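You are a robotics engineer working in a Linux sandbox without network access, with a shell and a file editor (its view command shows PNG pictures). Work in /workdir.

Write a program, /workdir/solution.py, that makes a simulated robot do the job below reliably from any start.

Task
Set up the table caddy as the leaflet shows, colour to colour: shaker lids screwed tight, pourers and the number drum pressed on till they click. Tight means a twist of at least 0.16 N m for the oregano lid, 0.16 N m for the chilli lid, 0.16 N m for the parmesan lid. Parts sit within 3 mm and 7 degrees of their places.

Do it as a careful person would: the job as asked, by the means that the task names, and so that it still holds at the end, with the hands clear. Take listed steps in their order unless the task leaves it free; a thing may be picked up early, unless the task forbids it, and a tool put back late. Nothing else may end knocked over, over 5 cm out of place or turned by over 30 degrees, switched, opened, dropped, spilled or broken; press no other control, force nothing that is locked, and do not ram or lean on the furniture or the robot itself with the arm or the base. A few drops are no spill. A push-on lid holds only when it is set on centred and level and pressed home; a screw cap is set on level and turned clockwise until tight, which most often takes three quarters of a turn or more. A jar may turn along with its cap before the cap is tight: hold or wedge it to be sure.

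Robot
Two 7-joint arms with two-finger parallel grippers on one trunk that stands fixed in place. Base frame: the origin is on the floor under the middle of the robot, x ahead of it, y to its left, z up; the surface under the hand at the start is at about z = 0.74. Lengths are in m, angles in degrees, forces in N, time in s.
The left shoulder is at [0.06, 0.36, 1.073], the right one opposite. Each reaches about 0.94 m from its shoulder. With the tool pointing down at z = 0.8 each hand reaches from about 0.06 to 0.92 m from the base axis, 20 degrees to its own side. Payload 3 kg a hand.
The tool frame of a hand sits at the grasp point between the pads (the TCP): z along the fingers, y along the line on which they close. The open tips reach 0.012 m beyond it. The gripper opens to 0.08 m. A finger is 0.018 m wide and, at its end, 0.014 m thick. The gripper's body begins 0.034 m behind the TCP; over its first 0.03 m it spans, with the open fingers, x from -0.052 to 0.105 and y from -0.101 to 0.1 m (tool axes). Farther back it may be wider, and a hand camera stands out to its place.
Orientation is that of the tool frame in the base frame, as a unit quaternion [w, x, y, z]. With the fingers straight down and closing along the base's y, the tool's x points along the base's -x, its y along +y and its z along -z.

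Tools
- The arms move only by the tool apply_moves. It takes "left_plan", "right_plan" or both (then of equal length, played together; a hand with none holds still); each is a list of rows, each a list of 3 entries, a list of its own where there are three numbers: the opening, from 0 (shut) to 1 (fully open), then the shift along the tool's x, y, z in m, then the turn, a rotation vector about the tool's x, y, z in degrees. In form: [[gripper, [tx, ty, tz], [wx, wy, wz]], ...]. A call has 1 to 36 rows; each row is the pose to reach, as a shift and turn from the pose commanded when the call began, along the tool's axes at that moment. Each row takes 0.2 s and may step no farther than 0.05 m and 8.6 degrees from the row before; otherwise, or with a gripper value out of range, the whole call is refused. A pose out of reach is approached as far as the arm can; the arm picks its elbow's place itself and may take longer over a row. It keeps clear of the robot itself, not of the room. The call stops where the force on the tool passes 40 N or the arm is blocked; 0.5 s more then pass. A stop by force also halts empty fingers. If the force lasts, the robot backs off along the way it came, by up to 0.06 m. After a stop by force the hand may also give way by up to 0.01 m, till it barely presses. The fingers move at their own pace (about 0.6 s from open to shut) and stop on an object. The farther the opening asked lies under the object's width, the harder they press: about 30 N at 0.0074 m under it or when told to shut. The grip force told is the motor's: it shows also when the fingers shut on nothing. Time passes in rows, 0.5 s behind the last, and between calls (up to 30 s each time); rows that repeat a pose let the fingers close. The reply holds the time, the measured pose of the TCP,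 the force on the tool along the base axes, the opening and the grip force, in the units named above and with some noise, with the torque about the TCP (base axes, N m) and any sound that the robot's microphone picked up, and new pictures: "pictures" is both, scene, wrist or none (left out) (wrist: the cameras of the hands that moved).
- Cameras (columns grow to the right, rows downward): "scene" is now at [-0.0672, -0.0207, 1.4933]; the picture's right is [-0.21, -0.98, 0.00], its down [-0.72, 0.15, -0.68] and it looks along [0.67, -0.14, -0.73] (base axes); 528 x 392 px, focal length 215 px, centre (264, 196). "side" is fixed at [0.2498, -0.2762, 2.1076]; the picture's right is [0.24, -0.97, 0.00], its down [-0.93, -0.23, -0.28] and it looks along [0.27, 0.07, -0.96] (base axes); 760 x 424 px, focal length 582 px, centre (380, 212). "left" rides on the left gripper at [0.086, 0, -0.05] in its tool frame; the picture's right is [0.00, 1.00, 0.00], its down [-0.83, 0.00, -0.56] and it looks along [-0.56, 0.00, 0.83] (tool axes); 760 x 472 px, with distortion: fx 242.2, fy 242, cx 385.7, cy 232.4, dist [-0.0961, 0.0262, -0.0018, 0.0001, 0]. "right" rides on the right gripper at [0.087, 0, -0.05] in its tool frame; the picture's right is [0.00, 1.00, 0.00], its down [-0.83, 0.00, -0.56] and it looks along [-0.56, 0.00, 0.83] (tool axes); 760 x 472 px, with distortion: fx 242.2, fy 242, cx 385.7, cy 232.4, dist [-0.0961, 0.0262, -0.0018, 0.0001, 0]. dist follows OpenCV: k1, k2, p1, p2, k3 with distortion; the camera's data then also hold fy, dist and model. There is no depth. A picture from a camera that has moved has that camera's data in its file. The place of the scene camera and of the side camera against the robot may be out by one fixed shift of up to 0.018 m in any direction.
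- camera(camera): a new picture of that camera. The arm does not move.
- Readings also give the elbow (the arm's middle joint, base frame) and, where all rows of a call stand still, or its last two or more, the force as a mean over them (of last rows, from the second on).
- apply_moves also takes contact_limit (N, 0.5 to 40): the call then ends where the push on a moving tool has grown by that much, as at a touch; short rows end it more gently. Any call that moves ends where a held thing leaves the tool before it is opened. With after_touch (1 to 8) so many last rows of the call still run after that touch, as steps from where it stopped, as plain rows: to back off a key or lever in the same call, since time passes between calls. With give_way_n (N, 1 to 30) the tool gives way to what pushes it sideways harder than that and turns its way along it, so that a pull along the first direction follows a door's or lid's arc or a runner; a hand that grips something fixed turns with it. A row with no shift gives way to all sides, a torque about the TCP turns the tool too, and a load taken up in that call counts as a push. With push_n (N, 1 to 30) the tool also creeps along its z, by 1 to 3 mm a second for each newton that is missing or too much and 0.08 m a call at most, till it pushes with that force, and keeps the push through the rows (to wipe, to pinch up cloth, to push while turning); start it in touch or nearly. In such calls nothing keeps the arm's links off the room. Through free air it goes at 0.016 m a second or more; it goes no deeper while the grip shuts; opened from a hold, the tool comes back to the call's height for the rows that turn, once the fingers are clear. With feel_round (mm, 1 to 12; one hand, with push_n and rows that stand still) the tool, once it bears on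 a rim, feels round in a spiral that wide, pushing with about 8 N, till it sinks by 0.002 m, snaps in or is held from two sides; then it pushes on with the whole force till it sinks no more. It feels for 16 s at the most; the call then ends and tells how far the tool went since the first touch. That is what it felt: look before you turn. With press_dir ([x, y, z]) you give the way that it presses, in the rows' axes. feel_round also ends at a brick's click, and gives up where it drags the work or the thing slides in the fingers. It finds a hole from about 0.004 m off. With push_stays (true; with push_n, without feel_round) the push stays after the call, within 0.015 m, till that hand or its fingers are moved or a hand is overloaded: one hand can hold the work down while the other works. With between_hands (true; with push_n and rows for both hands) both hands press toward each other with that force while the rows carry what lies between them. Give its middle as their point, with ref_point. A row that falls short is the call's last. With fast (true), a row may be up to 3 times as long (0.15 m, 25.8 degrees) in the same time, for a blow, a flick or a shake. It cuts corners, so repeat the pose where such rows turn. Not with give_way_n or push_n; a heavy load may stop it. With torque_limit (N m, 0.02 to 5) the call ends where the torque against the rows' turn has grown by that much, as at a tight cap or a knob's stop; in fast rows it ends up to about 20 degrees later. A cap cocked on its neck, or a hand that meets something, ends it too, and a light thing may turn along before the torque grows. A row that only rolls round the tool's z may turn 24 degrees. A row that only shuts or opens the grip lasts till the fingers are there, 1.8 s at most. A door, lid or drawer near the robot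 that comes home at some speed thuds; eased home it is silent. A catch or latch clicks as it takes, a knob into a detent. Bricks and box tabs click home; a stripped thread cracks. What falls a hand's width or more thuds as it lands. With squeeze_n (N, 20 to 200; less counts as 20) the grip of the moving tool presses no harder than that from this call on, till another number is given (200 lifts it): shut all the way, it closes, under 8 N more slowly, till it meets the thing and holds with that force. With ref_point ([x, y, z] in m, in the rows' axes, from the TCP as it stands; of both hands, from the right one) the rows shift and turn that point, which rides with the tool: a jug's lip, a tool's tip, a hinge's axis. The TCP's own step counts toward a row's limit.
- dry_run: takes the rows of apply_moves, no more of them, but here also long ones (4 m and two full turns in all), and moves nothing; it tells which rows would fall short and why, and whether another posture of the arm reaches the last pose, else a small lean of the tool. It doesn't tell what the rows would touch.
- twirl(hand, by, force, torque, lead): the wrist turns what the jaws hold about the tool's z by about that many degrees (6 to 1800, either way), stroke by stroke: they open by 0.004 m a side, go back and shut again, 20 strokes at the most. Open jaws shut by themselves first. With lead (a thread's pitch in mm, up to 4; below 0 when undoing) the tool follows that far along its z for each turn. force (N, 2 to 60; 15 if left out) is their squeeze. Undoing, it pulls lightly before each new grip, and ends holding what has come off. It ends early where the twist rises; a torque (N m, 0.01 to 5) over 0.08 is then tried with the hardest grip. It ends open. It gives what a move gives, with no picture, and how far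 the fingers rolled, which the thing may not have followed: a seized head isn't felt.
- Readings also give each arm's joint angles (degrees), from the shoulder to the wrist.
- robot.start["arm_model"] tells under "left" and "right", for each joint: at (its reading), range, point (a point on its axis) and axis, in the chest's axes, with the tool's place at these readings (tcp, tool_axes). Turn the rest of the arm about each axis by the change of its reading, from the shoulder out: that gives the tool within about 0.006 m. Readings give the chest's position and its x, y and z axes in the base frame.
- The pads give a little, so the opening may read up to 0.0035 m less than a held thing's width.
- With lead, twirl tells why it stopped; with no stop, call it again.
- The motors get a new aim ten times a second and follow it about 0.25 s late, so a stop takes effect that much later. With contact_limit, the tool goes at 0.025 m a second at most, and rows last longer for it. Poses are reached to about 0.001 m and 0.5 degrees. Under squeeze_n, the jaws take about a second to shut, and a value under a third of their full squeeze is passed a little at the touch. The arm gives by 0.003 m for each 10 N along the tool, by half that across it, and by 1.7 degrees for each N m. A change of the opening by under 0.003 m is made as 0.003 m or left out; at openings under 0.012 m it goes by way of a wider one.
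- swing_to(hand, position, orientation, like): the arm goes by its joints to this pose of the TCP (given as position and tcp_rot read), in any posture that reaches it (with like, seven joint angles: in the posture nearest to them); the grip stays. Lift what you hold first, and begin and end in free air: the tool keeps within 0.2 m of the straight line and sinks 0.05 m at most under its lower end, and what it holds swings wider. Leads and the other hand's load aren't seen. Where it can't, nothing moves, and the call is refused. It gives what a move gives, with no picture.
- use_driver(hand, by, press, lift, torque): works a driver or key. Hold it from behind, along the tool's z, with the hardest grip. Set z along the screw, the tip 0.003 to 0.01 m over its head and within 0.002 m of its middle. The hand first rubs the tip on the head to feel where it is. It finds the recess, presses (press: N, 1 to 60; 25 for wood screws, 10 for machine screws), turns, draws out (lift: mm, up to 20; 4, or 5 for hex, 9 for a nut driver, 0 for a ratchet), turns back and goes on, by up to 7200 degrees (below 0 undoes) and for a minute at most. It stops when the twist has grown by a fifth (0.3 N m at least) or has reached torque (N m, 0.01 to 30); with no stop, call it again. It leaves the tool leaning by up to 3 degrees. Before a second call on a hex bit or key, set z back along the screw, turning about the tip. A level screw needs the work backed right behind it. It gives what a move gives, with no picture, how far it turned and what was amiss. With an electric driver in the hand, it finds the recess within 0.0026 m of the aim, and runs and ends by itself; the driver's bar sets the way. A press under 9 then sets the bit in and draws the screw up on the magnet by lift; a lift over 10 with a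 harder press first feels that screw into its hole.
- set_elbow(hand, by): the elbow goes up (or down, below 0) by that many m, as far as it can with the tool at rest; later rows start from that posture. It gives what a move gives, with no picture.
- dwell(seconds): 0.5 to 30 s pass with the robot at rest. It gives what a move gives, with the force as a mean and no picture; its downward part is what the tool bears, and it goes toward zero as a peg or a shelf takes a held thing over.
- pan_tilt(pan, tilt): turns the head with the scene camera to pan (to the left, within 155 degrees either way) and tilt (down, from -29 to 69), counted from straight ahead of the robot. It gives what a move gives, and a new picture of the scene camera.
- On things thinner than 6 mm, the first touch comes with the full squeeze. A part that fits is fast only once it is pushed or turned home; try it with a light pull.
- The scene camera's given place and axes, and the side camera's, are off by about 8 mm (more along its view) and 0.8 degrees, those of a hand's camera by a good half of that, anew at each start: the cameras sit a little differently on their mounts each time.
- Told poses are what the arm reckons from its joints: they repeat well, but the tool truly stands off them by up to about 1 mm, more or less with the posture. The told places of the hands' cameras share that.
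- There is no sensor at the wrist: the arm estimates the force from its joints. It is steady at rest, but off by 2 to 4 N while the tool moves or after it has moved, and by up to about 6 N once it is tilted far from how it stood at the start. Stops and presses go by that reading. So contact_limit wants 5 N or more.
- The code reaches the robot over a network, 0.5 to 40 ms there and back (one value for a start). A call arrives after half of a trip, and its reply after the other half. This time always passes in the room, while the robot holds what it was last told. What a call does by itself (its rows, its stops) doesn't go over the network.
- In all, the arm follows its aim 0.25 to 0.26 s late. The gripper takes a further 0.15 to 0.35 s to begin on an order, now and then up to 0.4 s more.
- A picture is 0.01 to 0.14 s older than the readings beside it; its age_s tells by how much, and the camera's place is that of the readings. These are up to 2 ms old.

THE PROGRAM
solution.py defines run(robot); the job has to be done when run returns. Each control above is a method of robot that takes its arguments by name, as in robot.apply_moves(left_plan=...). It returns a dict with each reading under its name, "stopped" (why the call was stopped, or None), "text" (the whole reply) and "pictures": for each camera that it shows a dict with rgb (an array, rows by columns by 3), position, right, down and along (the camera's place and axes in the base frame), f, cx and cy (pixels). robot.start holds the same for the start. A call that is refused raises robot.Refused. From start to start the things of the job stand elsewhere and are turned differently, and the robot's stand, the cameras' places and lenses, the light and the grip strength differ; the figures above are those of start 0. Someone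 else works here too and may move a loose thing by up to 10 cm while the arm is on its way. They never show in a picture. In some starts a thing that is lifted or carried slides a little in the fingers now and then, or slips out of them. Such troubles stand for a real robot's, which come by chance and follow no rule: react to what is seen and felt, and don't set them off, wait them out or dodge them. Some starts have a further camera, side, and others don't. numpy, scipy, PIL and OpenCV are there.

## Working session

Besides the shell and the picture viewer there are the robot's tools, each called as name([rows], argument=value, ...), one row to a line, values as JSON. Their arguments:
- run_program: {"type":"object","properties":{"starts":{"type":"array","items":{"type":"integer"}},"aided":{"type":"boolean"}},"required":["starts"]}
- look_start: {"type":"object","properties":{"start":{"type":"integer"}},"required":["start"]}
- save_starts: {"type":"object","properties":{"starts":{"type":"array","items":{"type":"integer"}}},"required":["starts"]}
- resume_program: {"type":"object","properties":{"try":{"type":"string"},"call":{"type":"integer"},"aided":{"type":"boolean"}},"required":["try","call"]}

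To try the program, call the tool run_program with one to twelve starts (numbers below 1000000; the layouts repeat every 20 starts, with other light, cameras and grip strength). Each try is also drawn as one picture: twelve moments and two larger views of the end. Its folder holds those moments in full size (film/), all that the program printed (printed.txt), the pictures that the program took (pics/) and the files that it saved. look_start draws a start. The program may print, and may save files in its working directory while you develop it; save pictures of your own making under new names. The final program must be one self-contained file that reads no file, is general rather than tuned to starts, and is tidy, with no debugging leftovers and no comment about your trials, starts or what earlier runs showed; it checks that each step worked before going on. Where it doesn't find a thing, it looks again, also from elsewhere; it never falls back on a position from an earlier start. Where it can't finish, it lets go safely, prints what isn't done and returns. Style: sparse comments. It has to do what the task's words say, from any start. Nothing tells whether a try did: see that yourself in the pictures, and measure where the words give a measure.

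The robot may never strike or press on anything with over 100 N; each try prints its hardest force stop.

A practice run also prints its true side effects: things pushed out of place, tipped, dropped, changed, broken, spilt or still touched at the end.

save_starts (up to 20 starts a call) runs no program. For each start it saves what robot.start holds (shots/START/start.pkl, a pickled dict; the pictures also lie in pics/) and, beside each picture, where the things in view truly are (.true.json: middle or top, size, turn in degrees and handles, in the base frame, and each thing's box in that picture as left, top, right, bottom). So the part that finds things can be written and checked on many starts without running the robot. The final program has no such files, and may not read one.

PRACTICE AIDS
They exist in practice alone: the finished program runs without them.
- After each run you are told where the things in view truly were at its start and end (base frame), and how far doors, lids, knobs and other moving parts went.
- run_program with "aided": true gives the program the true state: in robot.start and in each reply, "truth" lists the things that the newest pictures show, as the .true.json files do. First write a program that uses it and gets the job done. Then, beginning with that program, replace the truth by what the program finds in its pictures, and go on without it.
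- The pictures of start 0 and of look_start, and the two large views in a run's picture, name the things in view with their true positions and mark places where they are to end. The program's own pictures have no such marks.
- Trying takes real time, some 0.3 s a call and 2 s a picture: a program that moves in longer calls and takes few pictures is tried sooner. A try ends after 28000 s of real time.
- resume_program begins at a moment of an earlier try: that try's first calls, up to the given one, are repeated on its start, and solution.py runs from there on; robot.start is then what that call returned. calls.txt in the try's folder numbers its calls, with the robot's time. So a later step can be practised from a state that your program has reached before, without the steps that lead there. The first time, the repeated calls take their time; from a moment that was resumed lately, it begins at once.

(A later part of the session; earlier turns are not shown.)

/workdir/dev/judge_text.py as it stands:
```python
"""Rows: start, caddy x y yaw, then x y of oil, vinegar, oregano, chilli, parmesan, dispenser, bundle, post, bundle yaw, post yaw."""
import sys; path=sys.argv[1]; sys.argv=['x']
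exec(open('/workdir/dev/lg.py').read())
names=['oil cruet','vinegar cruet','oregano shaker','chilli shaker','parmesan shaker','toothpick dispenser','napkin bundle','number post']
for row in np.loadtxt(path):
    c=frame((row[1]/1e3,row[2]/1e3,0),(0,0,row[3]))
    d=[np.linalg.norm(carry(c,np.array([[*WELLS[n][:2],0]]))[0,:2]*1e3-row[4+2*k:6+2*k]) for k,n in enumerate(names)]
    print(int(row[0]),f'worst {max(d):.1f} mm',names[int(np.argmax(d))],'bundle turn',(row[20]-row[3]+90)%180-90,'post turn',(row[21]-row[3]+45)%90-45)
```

run_program(starts=[178,179,180,181,182,183,184,185,186,187,188,189])

```text
start 178: the program ran to its end; ended at 755 s after 528 calls; force stops 0; side effects: none; picture: runs/041_start178/film.png
truly, at the start (base frame, m): table caddy middle [0.593, -0.097, 0.753], turned 85.0 degrees; oil cruet middle [0.764, -0.134, 0.805], turned -89.0 degrees; vinegar cruet middle [0.773, -0.041, 0.805], turned -150.0 degrees; oregano shaker middle [0.612, 0.216, 0.778], turned 173.0 degrees; chilli shaker middle [0.554, 0.146, 0.778], turned -68.0 degrees; parmesan shaker middle [0.7, 0.195, 0.778], turned 17.0 degrees; toothpick dispenser middle [0.467, -0.442, 0.776], turned -162.0 degrees; napkin bundle middle [0.51, -0.356, 0.782], turned 160.0 degrees; number post middle [0.42, -0.044, 0.75], turned 115.0 degrees; oil pourer middle [0.542, 0.29, 0.755], turned 142.0 degrees; vinegar pourer middle [0.591, -0.461, 0.755], turned -69.0 degrees; oregano lid middle [0.44, -0.261, 0.748], turned -35.0 degrees; chilli lid middle [0.775, -0.217, 0.748], turned 155.0 degrees; parmesan lid middle [0.409, -0.169, 0.748], turned -73.0 degrees; number drum middle [0.795, 0.074, 0.76], turned -154.0 degrees
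truly, at the end (base frame, m): table caddy middle [0.597, -0.095, 0.753], turned 85.0 degrees; oil cruet middle [0.542, -0.189, 0.813], turned -83.0 degrees; vinegar cruet middle [0.558, 0.007, 0.813], turned -135.0 degrees; oregano shaker middle [0.637, -0.196, 0.786], turned -168.0 degrees; chilli shaker middle [0.641, -0.131, 0.786], turned -113.0 degrees; parmesan shaker middle [0.646, -0.065, 0.786], turned -36.0 degrees; toothpick dispenser middle [0.653, -0.001, 0.784], turned -107.0 degrees; napkin bundle middle [0.542, -0.09, 0.79], turned -95.0 degrees; number post middle [0.591, -0.095, 0.819], turned 176.0 degrees; oil pourer middle [0.542, -0.189, 0.891], turned -168.0 degrees; vinegar pourer middle [0.558, 0.007, 0.891], turned -54.0 degrees; oregano lid middle [0.637, -0.196, 0.821], turned 95.0 degrees; chilli lid middle [0.641, -0.131, 0.821], turned 32.0 degrees; parmesan lid middle [0.646, -0.065, 0.821], turned -7.0 degrees; number drum middle [0.591, -0.095, 0.898], turned -168.0 degrees
The caddy is set up.

start 179: the program ran to its end; ended at 733 s after 518 calls; force stops 0; side effects: none; picture: runs/041_start179/film.png
truly, at the start (base frame, m): table caddy middle [0.538, -0.02, 0.753], turned 9.0 degrees; oil cruet middle [0.514, 0.248, 0.805], turned 167.0 degrees; vinegar cruet middle [0.484, -0.266, 0.805], turned -129.0 degrees; oregano shaker middle [0.624, 0.268, 0.778], turned -152.0 degrees; chilli shaker middle [0.583, 0.16, 0.778], turned -149.0 degrees; parmesan shaker middle [0.435, 0.177, 0.778], turned -22.0 degrees; toothpick dispenser middle [0.575, -0.228, 0.776], turned -169.0 degrees; napkin bundle middle [0.458, -0.419, 0.782], turned 93.0 degrees; number post middle [0.342, 0.03, 0.75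], turned 77.0 degrees; oil pourer middle [0.451, 0.34, 0.755], turned -115.0 degrees; vinegar pourer middle [0.721, -0.282, 0.755], turned 178.0 degrees; oregano lid middle [0.428, -0.184, 0.748], turned 22.0 degrees; chilli lid middle [0.357, -0.276, 0.748], turned -28.0 degrees; parmesan lid middle [0.276, -0.278, 0.748], turned 100.0 degrees; number drum middle [0.277, 0.171, 0.76], turned 88.0 degrees; leaflet middle [0.843, -0.028, 0.873], turned -92.0 degrees
truly, at the end (base frame, m): table caddy middle [0.541, -0.02, 0.753], turned 10.0 degrees; oil cruet middle [0.437, 0.01, 0.813], turned 137.0 degrees; vinegar cruet middle [0.63, 0.043, 0.813], turned -109.0 degrees; oregano shaker middle [0.453, -0.084, 0.786], turned 152.0 degrees; chilli shaker middle [0.516, -0.072, 0.786], turned 40.0 degrees; parmesan shaker middle [0.581, -0.061, 0.786], turned -77.0 degrees; toothpick dispenser middle [0.647, -0.051, 0.784], turned -160.0 degrees; napkin bundle middle [0.532, 0.034, 0.79], turned -170.0 degrees; number post middle [0.54, -0.014, 0.819], turned 100.0 degrees; oil pourer middle [0.437, 0.01, 0.891], turned -11.0 degrees; vinegar pourer middle [0.63, 0.043, 0.891], turned -69.0 degrees; oregano lid middle [0.453, -0.084, 0.821], turned 96.0 degrees; chilli lid middle [0.516, -0.072, 0.821], turned -23.0 degrees; parmesan lid middle [0.581, -0.061, 0.821], turned 166.0 degrees; number drum middle [0.54, -0.014, 0.898], turned 58.0 degrees
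The caddy is set up.

start 180: the program ran to its end; ended at 740 s after 532 calls; force stops 1, the hardest at 40 N; side effects: none; picture: runs/041_start180/film.png
truly, at the start (base frame, m): table caddy middle [0.584, -0.183, 0.753], turned -99.0 degrees; oil cruet middle [0.568, 0.109, 0.805], turned 157.0 degrees; vinegar cruet middle [0.793, -0.301, 0.805], turned -23.0 degrees; oregano shaker middle [0.685, 0.039, 0.778], turned -34.0 degrees; chilli shaker middle [0.765, 0.007, 0.778], turned 69.0 degrees; parmesan shaker middle [0.434, 0.059, 0.778], turned -84.0 degrees; toothpick dispenser middle [0.749, -0.122, 0.776], turned -136.0 degrees; napkin bundle middle [0.456, -0.532, 0.782], turned -94.0 degrees; number post middle [0.437, -0.089, 0.75], turned 85.0 degrees; oil pourer middle [0.681, 0.172, 0.755], turned 168.0 degrees; vinegar pourer middle [0.389, -0.374, 0.755], turned -28.0 degrees; oregano lid middle [0.565, -0.465, 0.748], turned 34.0 degrees; chilli lid middle [0.81, -0.468, 0.748], turned -29.0 degrees; parmesan lid middle [0.427, -0.21, 0.748], turned -134.0 degrees; number drum middle [0.441, 0.19, 0.76], turned 125.0 degrees; leaflet middle [0.935, -0.03, 0.873], turned -85.0 degrees
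truly, at the end (base frame, m): table caddy middle [0.586, -0.185, 0.753], turned -99.0 degrees; oil cruet middle [0.649, -0.095, 0.813], turned 138.0 degrees; vinegar cruet middle [0.62, -0.289, 0.813], turned -22.0 degrees; oregano shaker middle [0.553, -0.08, 0.786], turned -102.0 degrees; chilli shaker middle [0.545, -0.145, 0.786], turned -65.0 degrees; parmesan shaker middle [0.534, -0.21, 0.786], turned 179.0 degrees; toothpick dispenser middle [0.524, -0.274, 0.784], turned 126.0 degrees; napkin bundle middle [0.641, -0.193, 0.79], turned -99.0 degrees; number post middle [0.592, -0.185, 0.819], turned -9.0 degrees; oil pourer middle [0.649, -0.095, 0.891], turned -39.0 degrees; vinegar pourer middle [0.62, -0.289, 0.891], turned -77.0 degrees; oregano lid middle [0.553, -0.08, 0.821], turned -174.0 degrees; chilli lid middle [0.545, -0.145, 0.821], turned 106.0 degrees; parmesan lid middle [0.534, -0.21, 0.821], turned 39.0 degrees; number drum middle [0.592, -0.185, 0.898], turned 86.0 degrees
The caddy is set up.

start 181: the program ran to its end; ended at 767 s after 531 calls; force stops 0; side effects: none; picture: runs/041_start181/film.png
truly, at the start (base frame, m): table caddy middle [0.691, -0.016, 0.753], turned -94.0 degrees; oil cruet middle [0.76, 0.252, 0.805], turned -129.0 degrees; vinegar cruet middle [0.594, -0.23, 0.805], turned 88.0 degrees; oregano shaker middle [0.646, 0.226, 0.778], turned 115.0 degrees; chilli shaker middle [0.549, 0.158, 0.778], turned 154.0 degrees; parmesan shaker middle [0.434, 0.033, 0.778], turned 175.0 degrees; toothpick dispenser middle [0.72, -0.414, 0.776], turned -97.0 degrees; napkin bundle middle [0.736, -0.316, 0.782], turned -87.0 degrees; number post middle [0.528, -0.089, 0.75], turned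 78.0 degrees; oil pourer middle [0.731, 0.351, 0.755], turned 144.0 degrees; vinegar pourer middle [0.639, -0.331, 0.755], turned -83.0 degrees; oregano lid middle [0.437, -0.116, 0.748], turned -113.0 degrees; chilli lid middle [0.671, -0.49, 0.748], turned -98.0 degrees; parmesan lid middle [0.476, -0.222, 0.748], turned 132.0 degrees; number drum middle [0.466, 0.297, 0.76], turned 61.0 degrees
truly, at the end (base frame, m): table caddy middle [0.694, -0.016, 0.753], turned -94.0 degrees; oil cruet middle [0.75, 0.078, 0.813], turned -143.0 degrees; vinegar cruet middle [0.735, -0.117, 0.813], turned 103.0 degrees; oregano shaker middle [0.653, 0.085, 0.786], turned 27.0 degrees; chilli shaker middle [0.648, 0.021, 0.786], turned 104.0 degrees; parmesan shaker middle [0.645, -0.045, 0.786], turned 27.0 degrees; toothpick dispenser middle [0.638, -0.11, 0.784], turned -71.0 degrees; napkin bundle middle [0.749, -0.02, 0.79], turned -94.0 degrees; number post middle [0.7, -0.016, 0.819], turned -4.0 degrees; oil pourer middle [0.75, 0.078, 0.891], turned 109.0 degrees; vinegar pourer middle [0.735, -0.117, 0.891], turned -85.0 degrees; oregano lid middle [0.653, 0.085, 0.821], turned 19.0 degrees; chilli lid middle [0.648, 0.021, 0.821], turned 23.0 degrees; parmesan lid middle [0.645, -0.045, 0.821], turned -86.0 degrees; number drum middle [0.7, -0.016, 0.898], turned 27.0 degrees
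The caddy is set up.

start 182: the program ran to its end; ended at 752 s after 527 calls; force stops 0; side effects: none; picture: runs/041_start182/film.png
truly, at the start (base frame, m): table caddy middle [0.596, -0.037, 0.753], turned 111.0 degrees; oil cruet middle [0.791, 0.073, 0.805], turned -140.0 degrees; vinegar cruet middle [0.46, -0.314, 0.805], turned -82.0 degrees; oregano shaker middle [0.48, 0.235, 0.778], turned 19.0 degrees; chilli shaker middle [0.563, 0.248, 0.778], turned 159.0 degrees; parmesan shaker middle [0.366, -0.037, 0.778], turned 132.0 degrees; toothpick dispenser middle [0.604, -0.246, 0.776], turned 169.0 degrees; napkin bundle middle [0.628, -0.38, 0.782], turned -91.0 degrees; number post middle [0.428, 0.022, 0.75], turned 95.0 degrees; oil pourer middle [0.71, 0.298, 0.755], turned 130.0 degrees; vinegar pourer middle [0.721, -0.369, 0.755], turned 3.0 degrees; oregano lid middle [0.674, -0.28, 0.748], turned -71.0 degrees; chilli lid middle [0.534, -0.381, 0.748], turned -142.0 degrees; parmesan lid middle [0.421, -0.133, 0.748], turned 27.0 degrees; number drum middle [0.443, 0.365, 0.76], turned 67.0 degrees
truly, at the end (base frame, m): table caddy middle [0.6, -0.037, 0.753], turned 111.0 degrees; oil cruet middle [0.592, -0.146, 0.813], turned -168.0 degrees; vinegar cruet middle [0.521, 0.037, 0.813], turned -82.0 degrees; oregano shaker middle [0.681, -0.11, 0.786], turned -61.0 degrees; chilli shaker middle [0.658, -0.049, 0.786], turned 164.0 degrees; parmesan shaker middle [0.633, 0.012, 0.786], turned 137.0 degrees; toothpick dispenser middle [0.61, 0.073, 0.784], turned -110.0 degrees; napkin bundle middle [0.548, -0.057, 0.79], turned -69.0 degrees; number post middle [0.595, -0.039, 0.819], turned -159.0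 degrees; oil pourer middle [0.592, -0.146, 0.891], turned 81.0 degrees; vinegar pourer middle [0.521, 0.037, 0.891], turned -19.0 degrees; oregano lid middle [0.681, -0.11, 0.821], turned 49.0 degrees; chilli lid middle [0.658, -0.049, 0.821], turned 4.0 degrees; parmesan lid middle [0.633, 0.012, 0.821], turned 111.0 degrees; number drum middle [0.595, -0.039, 0.898], turned 39.0 degrees
The caddy is set up.

start 183: the program ran to its end; ended at 724 s after 520 calls; force stops 0; side effects: none; picture: runs/041_start183/film.png
truly, at the start (base frame, m): table caddy middle [0.694, 0.0, 0.753], turned -87.0 degrees; oil cruet middle [0.84, 0.263, 0.805], turned -175.0 degrees; vinegar cruet middle [0.845, -0.048, 0.805], turned 82.0 degrees; oregano shaker middle [0.905, 0.171, 0.778], turned 34.0 degrees; chilli shaker middle [0.564, 0.338, 0.778], turned -138.0 degrees; parmesan shaker middle [0.547, 0.126, 0.778], turned -172.0 degrees; toothpick dispenser middle [0.561, -0.051, 0.776], turned -52.0 degrees; napkin bundle middle [0.864, -0.451, 0.782], turned 151.0 degrees; number post middle [0.489, -0.072, 0.75], turned 85.0 degrees; oil pourer middle [0.545, 0.197, 0.755], turned 141.0 degrees; vinegar pourer middle [0.714, -0.322, 0.755], turned 123.0 degrees; oregano lid middle [0.523, -0.432, 0.748], turned -170.0 degrees; chilli lid middle [0.662, -0.197, 0.748], turned 127.0 degrees; parmesan lid middle [0.747, -0.232, 0.748], turned -22.0 degrees; number drum middle [0.664, 0.186, 0.76], turned 140.0 degrees
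truly, at the end (base frame, m): table caddy middle [0.697, 0.001, 0.753], turned -87.0 degrees; oil cruet middle [0.741, 0.101, 0.813], turned 168.0 degrees; vinegar cruet middle [0.75, -0.095, 0.813], turned 85.0 degrees; oregano shaker middle [0.643, 0.096, 0.786], turned -56.0 degrees; chilli shaker middle [0.646, 0.032, 0.786], turned 115.0 degrees; parmesan shaker middle [0.65, -0.035, 0.786], turned 107.0 degrees; toothpick dispenser middle [0.653, -0.1, 0.784], turned -59.0 degrees; napkin bundle middle [0.752, 0.003, 0.79], turned 93.0 degrees; number post middle [0.703, 0.001, 0.819], turned 3.0 degrees; oil pourer middle [0.741, 0.101, 0.891], turned -106.0 degrees; vinegar pourer middle [0.75, -0.095, 0.891], turned -76.0 degrees; oregano lid middle [0.643, 0.096, 0.821], turned -30.0 degrees; chilli lid middle [0.646, 0.032, 0.821], turned -130.0 degrees; parmesan lid middle [0.65, -0.035, 0.821], turned 107.0 degrees; number drum middle [0.703, 0.001, 0.898], turned 126.0 degrees
The caddy is set up.

start 184: the program ran to its end; ended at 745 s after 518 calls; force stops 0; side effects: none; picture: runs/041_start184/film.png
truly, at the start (base frame, m): table caddy middle [0.589, -0.005, 0.753], turned 93.0 degrees; oil cruet middle [0.585, 0.243, 0.805], turned -132.0 degrees; vinegar cruet middle [0.457, -0.401, 0.805], turned 163.0 degrees; oregano shaker middle [0.406, 0.064, 0.778], turned -74.0 degrees; chilli shaker middle [0.392, 0.137, 0.778], turned 161.0 degrees; parmesan shaker middle [0.397, 0.212, 0.778], turned -14.0 degrees; toothpick dispenser middle [0.701, -0.332, 0.776], turned 164.0 degrees; napkin bundle middle [0.527, -0.504, 0.782], turned -22.0 degrees; number post middle [0.358, -0.068, 0.75], turned 106.0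 degrees; oil pourer middle [0.496, 0.19, 0.755], turned 59.0 degrees; vinegar pourer middle [0.574, -0.352, 0.755], turned -41.0 degrees; oregano lid middle [0.371, -0.224, 0.748], turned -71.0 degrees; chilli lid middle [0.455, -0.277, 0.748], turned -35.0 degrees; parmesan lid middle [0.371, -0.348, 0.748], turned -2.0 degrees; number drum middle [0.296, 0.209, 0.76], turned -32.0 degrees; leaflet middle [0.85, -0.075, 0.873], turned -82.0 degrees
truly, at the end (base frame, m): table caddy middle [0.593, -0.005, 0.753], turned 93.0 degrees; oil cruet middle [0.55, -0.106, 0.813], turned -159.0 degrees; vinegar cruet middle [0.54, 0.091, 0.813], turned 176.0 degrees; oregano shaker middle [0.646, -0.1, 0.786], turned -103.0 degrees; chilli shaker middle [0.642, -0.035, 0.786], turned 145.0 degrees; parmesan shaker middle [0.639, 0.031, 0.786], turned -47.0 degrees; toothpick dispenser middle [0.636, 0.095, 0.784], turned -143.0 degrees; napkin bundle middle [0.538, -0.007, 0.79], turned 93.0 degrees; number post middle [0.587, -0.005, 0.819], turned -177.0 degrees; oil pourer middle [0.55, -0.106, 0.891], turned 82.0 degrees; vinegar pourer middle [0.54, 0.091, 0.891], turned -46.0 degrees; oregano lid middle [0.646, -0.1, 0.821], turned 71.0 degrees; chilli lid middle [0.642, -0.035, 0.821], turned 112.0 degrees; parmesan lid middle [0.639, 0.031, 0.821], turned 124.0 degrees; number drum middle [0.587, -0.005, 0.898], turned -70.0 degrees
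The caddy is set up.

start 185: the program ran to its end; ended at 905 s after 682 calls; force stops 0; side effects: none; picture: runs/041_start185/film.png
truly, at the start (base frame, m): table caddy middle [0.6, -0.1, 0.753], turned -90.0 degrees; oil cruet middle [0.411, 0.092, 0.805], turned 127.0 degrees; vinegar cruet middle [0.738, -0.119, 0.805], turned 178.0 degrees; oregano shaker middle [0.608, 0.201, 0.778], turned -86.0 degrees; chilli shaker middle [0.69, 0.121, 0.778], turned -55.0 degrees; parmesan shaker middle [0.479, 0.237, 0.778], turned -146.0 degrees; toothpick dispenser middle [0.445, -0.213, 0.776], turned -156.0 degrees; napkin bundle middle [0.564, -0.374, 0.782], turned 123.0 degrees; number post middle [0.469, -0.068, 0.75], turned 99.0 degrees; oil pourer middle [0.612, 0.096, 0.755], turned 50.0 degrees; vinegar pourer middle [0.464, -0.396, 0.755], turned 157.0 degrees; oregano lid middle [0.727, -0.378, 0.748], turned -16.0 degrees; chilli lid middle [0.828, -0.453, 0.748], turned 55.0 degrees; parmesan lid middle [0.73, -0.302, 0.748], turned 13.0 degrees; number drum middle [0.407, -0.021, 0.76], turned 101.0 degrees
truly, at the end (base frame, m): table caddy middle [0.602, -0.101, 0.753], turned -90.0 degrees; oil cruet middle [0.651, -0.004, 0.813], turned 107.0 degrees; vinegar cruet middle [0.651, -0.2, 0.813], turned 168.0 degrees; oregano shaker middle [0.553, -0.003, 0.786], turned 178.0 degrees; chilli shaker middle [0.554, -0.069, 0.786], turned -176.0 degrees; parmesan shaker middle [0.555, -0.134, 0.786], turned 121.0 degrees; toothpick dispenser middle [0.553, -0.2, 0.784], turned 155.0 degrees; napkin bundle middle [0.659, -0.103, 0.79], turned 90.0 degrees; number post middle [0.608, -0.101, 0.819], turned 0.0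 degrees; oil pourer middle [0.651, -0.004, 0.891], turned 70.0 degrees; vinegar pourer middle [0.651, -0.2, 0.891], turned 82.0 degrees; oregano lid middle [0.553, -0.003, 0.821], turned 87.0 degrees; chilli lid middle [0.554, -0.069, 0.821], turned 74.0 degrees; parmesan lid middle [0.555, -0.134, 0.821], turned 122.0 degrees; number drum middle [0.608, -0.101, 0.898], turned 81.0 degrees
vinegar pourer: it won't go in
The caddy is set up.

start 186: the program ran to its end; ended at 732 s after 523 calls; force stops 0; side effects: none; picture: runs/041_start186/film.png
truly, at the start (base frame, m): table caddy middle [0.577, -0.11, 0.753], turned -96.0 degrees; oil cruet middle [0.665, 0.246, 0.805], turned -68.0 degrees; vinegar cruet middle [0.516, -0.439, 0.805], turned -122.0 degrees; oregano shaker middle [0.494, 0.096, 0.778], turned 163.0 degrees; chilli shaker middle [0.478, 0.234, 0.778], turned 81.0 degrees; parmesan shaker middle [0.399, 0.161, 0.778], turned 26.0 degrees; toothpick dispenser middle [0.628, -0.337, 0.776], turned -148.0 degrees; napkin bundle middle [0.702, -0.389, 0.782], turned 104.0 degrees; number post middle [0.405, -0.068, 0.75], turned 87.0 degrees; oil pourer middle [0.644, 0.083, 0.755], turned 122.0 degrees; vinegar pourer middle [0.457, -0.355, 0.755], turned -76.0 degrees; oregano lid middle [0.379, -0.332, 0.748], turned -31.0 degrees; chilli lid middle [0.404, -0.455, 0.748], turned 64.0 degrees; parmesan lid middle [0.336, -0.186, 0.748], turned 92.0 degrees; number drum middle [0.409, -0.221, 0.76], turned 160.0 degrees; leaflet middle [0.878, 0.019, 0.873], turned -95.0 degrees
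truly, at the end (base frame, m): table caddy middle [0.579, -0.109, 0.753], turned -96.0 degrees; oil cruet middle [0.638, -0.017, 0.813], turned -84.0 degrees; vinegar cruet middle [0.618, -0.212, 0.813], turned -98.0 degrees; oregano shaker middle [0.542, -0.006, 0.786], turned 91.0 degrees; chilli shaker middle [0.534, -0.071, 0.786], turned 106.0 degrees; parmesan shaker middle [0.528, -0.137, 0.786], turned -78.0 degrees; toothpick dispenser middle [0.521, -0.201, 0.784], turned -134.0 degrees; napkin bundle middle [0.635, -0.115, 0.79], turned 84.0 degrees; number post middle [0.586, -0.11, 0.819], turned -6.0 degrees; oil pourer middle [0.638, -0.017, 0.891], turned -45.0 degrees; vinegar pourer middle [0.618, -0.212, 0.891], turned -106.0 degrees; oregano lid middle [0.542, -0.006, 0.821], turned 126.0 degrees; chilli lid middle [0.534, -0.071, 0.821], turned 20.0 degrees; parmesan lid middle [0.528, -0.137, 0.821], turned 58.0 degrees; number drum middle [0.586, -0.11, 0.898], turned 173.0 degrees
The caddy is set up.

start 187: the program ran to its end; ended at 776 s after 558 calls; force stops 0; side effects: none; picture: runs/041_start187/film.png
truly, at the start (base frame, m): table caddy middle [0.666, -0.04, 0.753], turned -90.0 degrees; oil cruet middle [0.671, 0.193, 0.805], turned 138.0 degrees; vinegar cruet middle [0.819, -0.145, 0.805], turned -149.0 degrees; oregano shaker middle [0.783, 0.349, 0.778], turned -129.0 degrees; chilli shaker middle [0.584, 0.231, 0.778], turned 132.0 degrees; parmesan shaker middle [0.572, 0.142, 0.778], turned 19.0 degrees; toothpick dispenser middle [0.525, -0.195, 0.776], turned 87.0 degrees; napkin bundle middle [0.782, -0.284, 0.782], turned -49.0 degrees; number post middle [0.535, -0.025, 0.75],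 turned 107.0 degrees; oil pourer middle [0.641, 0.356, 0.755], turned 89.0 degrees; vinegar pourer middle [0.476, -0.264, 0.755], turned 103.0 degrees; oregano lid middle [0.585, -0.401, 0.748], turned 13.0 degrees; chilli lid middle [0.413, 0.024, 0.748], turned 95.0 degrees; parmesan lid middle [0.682, -0.263, 0.748], turned 175.0 degrees; number drum middle [0.485, 0.253, 0.76], turned -16.0 degrees; leaflet middle [0.995, -0.029, 0.873], turned -93.0 degrees
truly, at the end (base frame, m): table caddy middle [0.668, -0.039, 0.753], turned -90.0 degrees; oil cruet middle [0.717, 0.06, 0.813], turned 138.0 degrees; vinegar cruet middle [0.716, -0.137, 0.813], turned -149.0 degrees; oregano shaker middle [0.62, 0.06, 0.786], turned 170.0 degrees; chilli shaker middle [0.62, -0.006, 0.786], turned 76.0 degrees; parmesan shaker middle [0.619, -0.072, 0.786], turned -50.0 degrees; toothpick dispenser middle [0.621, -0.136, 0.784], turned 97.0 degrees; napkin bundle middle [0.723, -0.039, 0.79], turned -90.0 degrees; number post middle [0.674, -0.038, 0.819], turned 0.0 degrees; oil pourer middle [0.717, 0.06, 0.891], turned 98.0 degrees; vinegar pourer middle [0.716, -0.137, 0.891], turned -109.0 degrees; oregano lid middle [0.62, 0.06, 0.821], turned -168.0 degrees; chilli lid middle [0.62, -0.006, 0.821], turned -65.0 degrees; parmesan lid middle [0.619, -0.072, 0.821], turned -44.0 degrees; number drum middle [0.674, -0.038, 0.898], turned -46.0 degrees
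number post: the caddy isn't where it was
The caddy is set up.

start 188: the program ran to its end; ended at 770 s after 544 calls; force stops 0; side effects: none; picture: runs/041_start188/film.png
truly, at the start (base frame, m): table caddy middle [0.55, -0.05, 0.753], turned -90.0 degrees; oil cruet middle [0.575, 0.179, 0.805], turned -174.0 degrees; vinegar cruet middle [0.694, 0.019, 0.805], turned -126.0 degrees; oregano shaker middle [0.334, 0.264, 0.778], turned 30.0 degrees; chilli shaker middle [0.667, 0.267, 0.778], turned -26.0 degrees; parmesan shaker middle [0.413, -0.221, 0.778], turned 51.0 degrees; toothpick dispenser middle [0.599, -0.4, 0.776], turned -131.0 degrees; napkin bundle middle [0.492, -0.312, 0.782], turned -166.0 degrees; number post middle [0.396, -0.004, 0.75], turned 83.0 degrees; oil pourer middle [0.453, 0.136, 0.755], turned -147.0 degrees; vinegar pourer middle [0.533, -0.228, 0.755], turned 172.0 degrees; oregano lid middle [0.332, -0.34, 0.748], turned 170.0 degrees; chilli lid middle [0.344, -0.129, 0.748], turned -123.0 degrees; parmesan lid middle [0.687, -0.141, 0.748], turned -133.0 degrees; number drum middle [0.586, 0.263, 0.76], turned 68.0 degrees
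truly, at the end (base frame, m): table caddy middle [0.552, -0.052, 0.753], turned -90.0 degrees; oil cruet middle [0.601, 0.046, 0.813], turned 176.0 degrees; vinegar cruet middle [0.6, -0.15, 0.813], turned -136.0 degrees; oregano shaker middle [0.503, 0.047, 0.786], turned 114.0 degrees; chilli shaker middle [0.505, -0.018, 0.786], turned -106.0 degrees; parmesan shaker middle [0.504, -0.084, 0.786], turned 45.0 degrees; toothpick dispenser middle [0.504, -0.15, 0.784], turned -101.0 degrees; napkin bundle middle [0.608, -0.052, 0.79], turned -90.0 degrees; number post middle [0.558, -0.052, 0.819], turned 0.0 degrees; oil pourer middle [0.601, 0.046, 0.891], turned -71.0 degrees; vinegar pourer middle [0.6, -0.15, 0.891], turned 50.0 degrees; oregano lid middle [0.503, 0.047, 0.821], turned 4.0 degrees; chilli lid middle [0.505, -0.018, 0.821], turned 67.0 degrees; parmesan lid middle [0.504, -0.084, 0.821], turned -80.0 degrees; number drum middle [0.558, -0.052, 0.898], turned 38.0 degrees
The caddy is set up.

start 189: the program ran to its end; ended at 725 s after 516 calls; force stops 0; side effects: none; picture: runs/041_start189/film.png
truly, at the start (base frame, m): table caddy middle [0.674, 0.044, 0.753], turned -178.0 degrees; oil cruet middle [0.729, 0.208, 0.805], turned 73.0 degrees; vinegar cruet middle [0.819, -0.145, 0.805], turned -151.0 degrees; oregano shaker middle [0.466, -0.054, 0.778], turned -110.0 degrees; chilli shaker middle [0.677, 0.442, 0.778], turned -51.0 degrees; parmesan shaker middle [0.562, 0.295, 0.778], turned 33.0 degrees; toothpick dispenser middle [0.736, -0.152, 0.776], turned -113.0 degrees; napkin bundle middle [0.681, -0.135, 0.782], turned -87.0 degrees; number post middle [0.465, 0.097, 0.75], turned 74.0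 degrees; oil pourer middle [0.484, 0.236, 0.755], turned -114.0 degrees; vinegar pourer middle [0.504, -0.224, 0.755], turned 119.0 degrees; oregano lid middle [0.458, -0.142, 0.748], turned 68.0 degrees; chilli lid middle [0.733, -0.233, 0.748], turned -18.0 degrees; parmesan lid middle [0.659, -0.233, 0.748], turned -180.0 degrees; number drum middle [0.445, 0.339, 0.76], turned 41.0 degrees
truly, at the end (base frame, m): table caddy middle [0.679, 0.042, 0.753], turned -178.0 degrees; oil cruet middle [0.78, -0.002, 0.813], turned 75.0 degrees; vinegar cruet middle [0.583, -0.009, 0.813], turned -139.0 degrees; oregano shaker middle [0.776, 0.094, 0.786], turned -168.0 degrees; chilli shaker middle [0.711, 0.092, 0.786], turned -103.0 degrees; parmesan shaker middle [0.645, 0.09, 0.786], turned 12.0 degrees; toothpick dispenser middle [0.579, 0.088, 0.784], turned -91.0 degrees; napkin bundle middle [0.681, -0.014, 0.79], turned 2.0 degrees; number post middle [0.68, 0.036, 0.819], turned -88.0 degrees; oil pourer middle [0.78, -0.002, 0.891], turned 91.0 degrees; vinegar pourer middle [0.583, -0.009, 0.891], turned -57.0 degrees; oregano lid middle [0.776, 0.094, 0.821], turned -129.0 degrees; chilli lid middle [0.711, 0.092, 0.821], turned -90.0 degrees; parmesan lid middle [0.645, 0.09, 0.821], turned -80.0 degrees; number drum middle [0.68, 0.036, 0.898], turned 33.0 degrees
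The caddy is set up.
```

```bash
cd /workdir && cat > /tmp/r041.txt <<'EOF'
178 597 -95 85 542 -189 558 7 637 -196 641 -131 646 -65 653 -1 542 -90 591 -95 -95 176
179 541 -20 10 437 10 630 43 453 -84 516 -72 581 -61 647 -51 532 34 540 -14 -170 100
180 586 -185 -99 649 -95 620 -289 553 -80 545 -145 534 -210 524 -274 641 -193 592 -185 -99 -9
181 694 -16 -94 750 78 735 -117 653 85 648 21 645 -45 638 -110 749 -20 700 -16 -94 -4
182 600 -37 111 592 -146 521 37 681 -110 658 -49 633 12 610 73 548 -57 595 -39 -69 -159
183 697 1 -87 741 101 750 -95 643 96 646 32 650 -35 653 -100 752 3 703 1 93 3
184 593 -5 93 550 -106 540 91 646 -100 642 -35 639 31 636 95 538 -7 587 -5 93 -177
185 602 -101 -90 651 -4 651 -200 553 -3 554 -69 555 -134 553 -200 659 -103 608 -101 90 0
186 579 -109 -96 638 -17 618 -212 542 -6 534 -71 528 -137 521 -201 635 -115 586 -110 84 -6
187 668 -39 -90 717 60 716 -137 620 60 620 -6 619 -72 621 -136 723 -39 674 -38 -90 0
188 552 -52 -90 601 46 600 -150 503 47 505 -18 504 -84 504 -150 608 -52 558 -52 -90 0
189 679 42 -178 780 -2 583 -9 776 94 711 92 645 90 579 88 681 -14 680 36 2 -88
EOF
python3 dev/judge_text.py /tmp/r041.txt; ls runs/041_start180; head -5 runs/041_start180/calls.txt; grep -n -i "force\|stop" runs/041_start180/calls.txt | head -20
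```

```text
178 worst 2.1 mm parmesan shaker bundle turn 0.0 post turn 1.0
179 worst 1.5 mm vinegar cruet bundle turn 0.0 post turn 0.0
180 worst 1.9 mm vinegar cruet bundle turn 0.0 post turn 0.0
181 worst 1.3 mm oil cruet bundle turn 0.0 post turn 0.0
182 worst 2.1 mm chilli shaker bundle turn 0.0 post turn 0.0
183 worst 1.5 mm chilli shaker bundle turn 0.0 post turn 0.0
184 worst 1.3 mm napkin bundle bundle turn 0.0 post turn 0.0
185 worst 2.2 mm napkin bundle bundle turn 0.0 post turn 0.0
186 worst 1.6 mm vinegar cruet bundle turn 0.0 post turn 0.0
187 worst 1.4 mm oil cruet bundle turn 0.0 post turn 0.0
188 worst 1.4 mm chilli shaker bundle turn 0.0 post turn 0.0
189 worst 1.5 mm toothpick dispenser bundle turn 0.0 post turn 0.0
calls.txt
film
film.png
pics
printed.txt
solution.py
1 2.9 s swing_to
2 3.9 s swing_to
3 3.9 s camera
4 6.2 s swing_to
5 6.2 s camera
```

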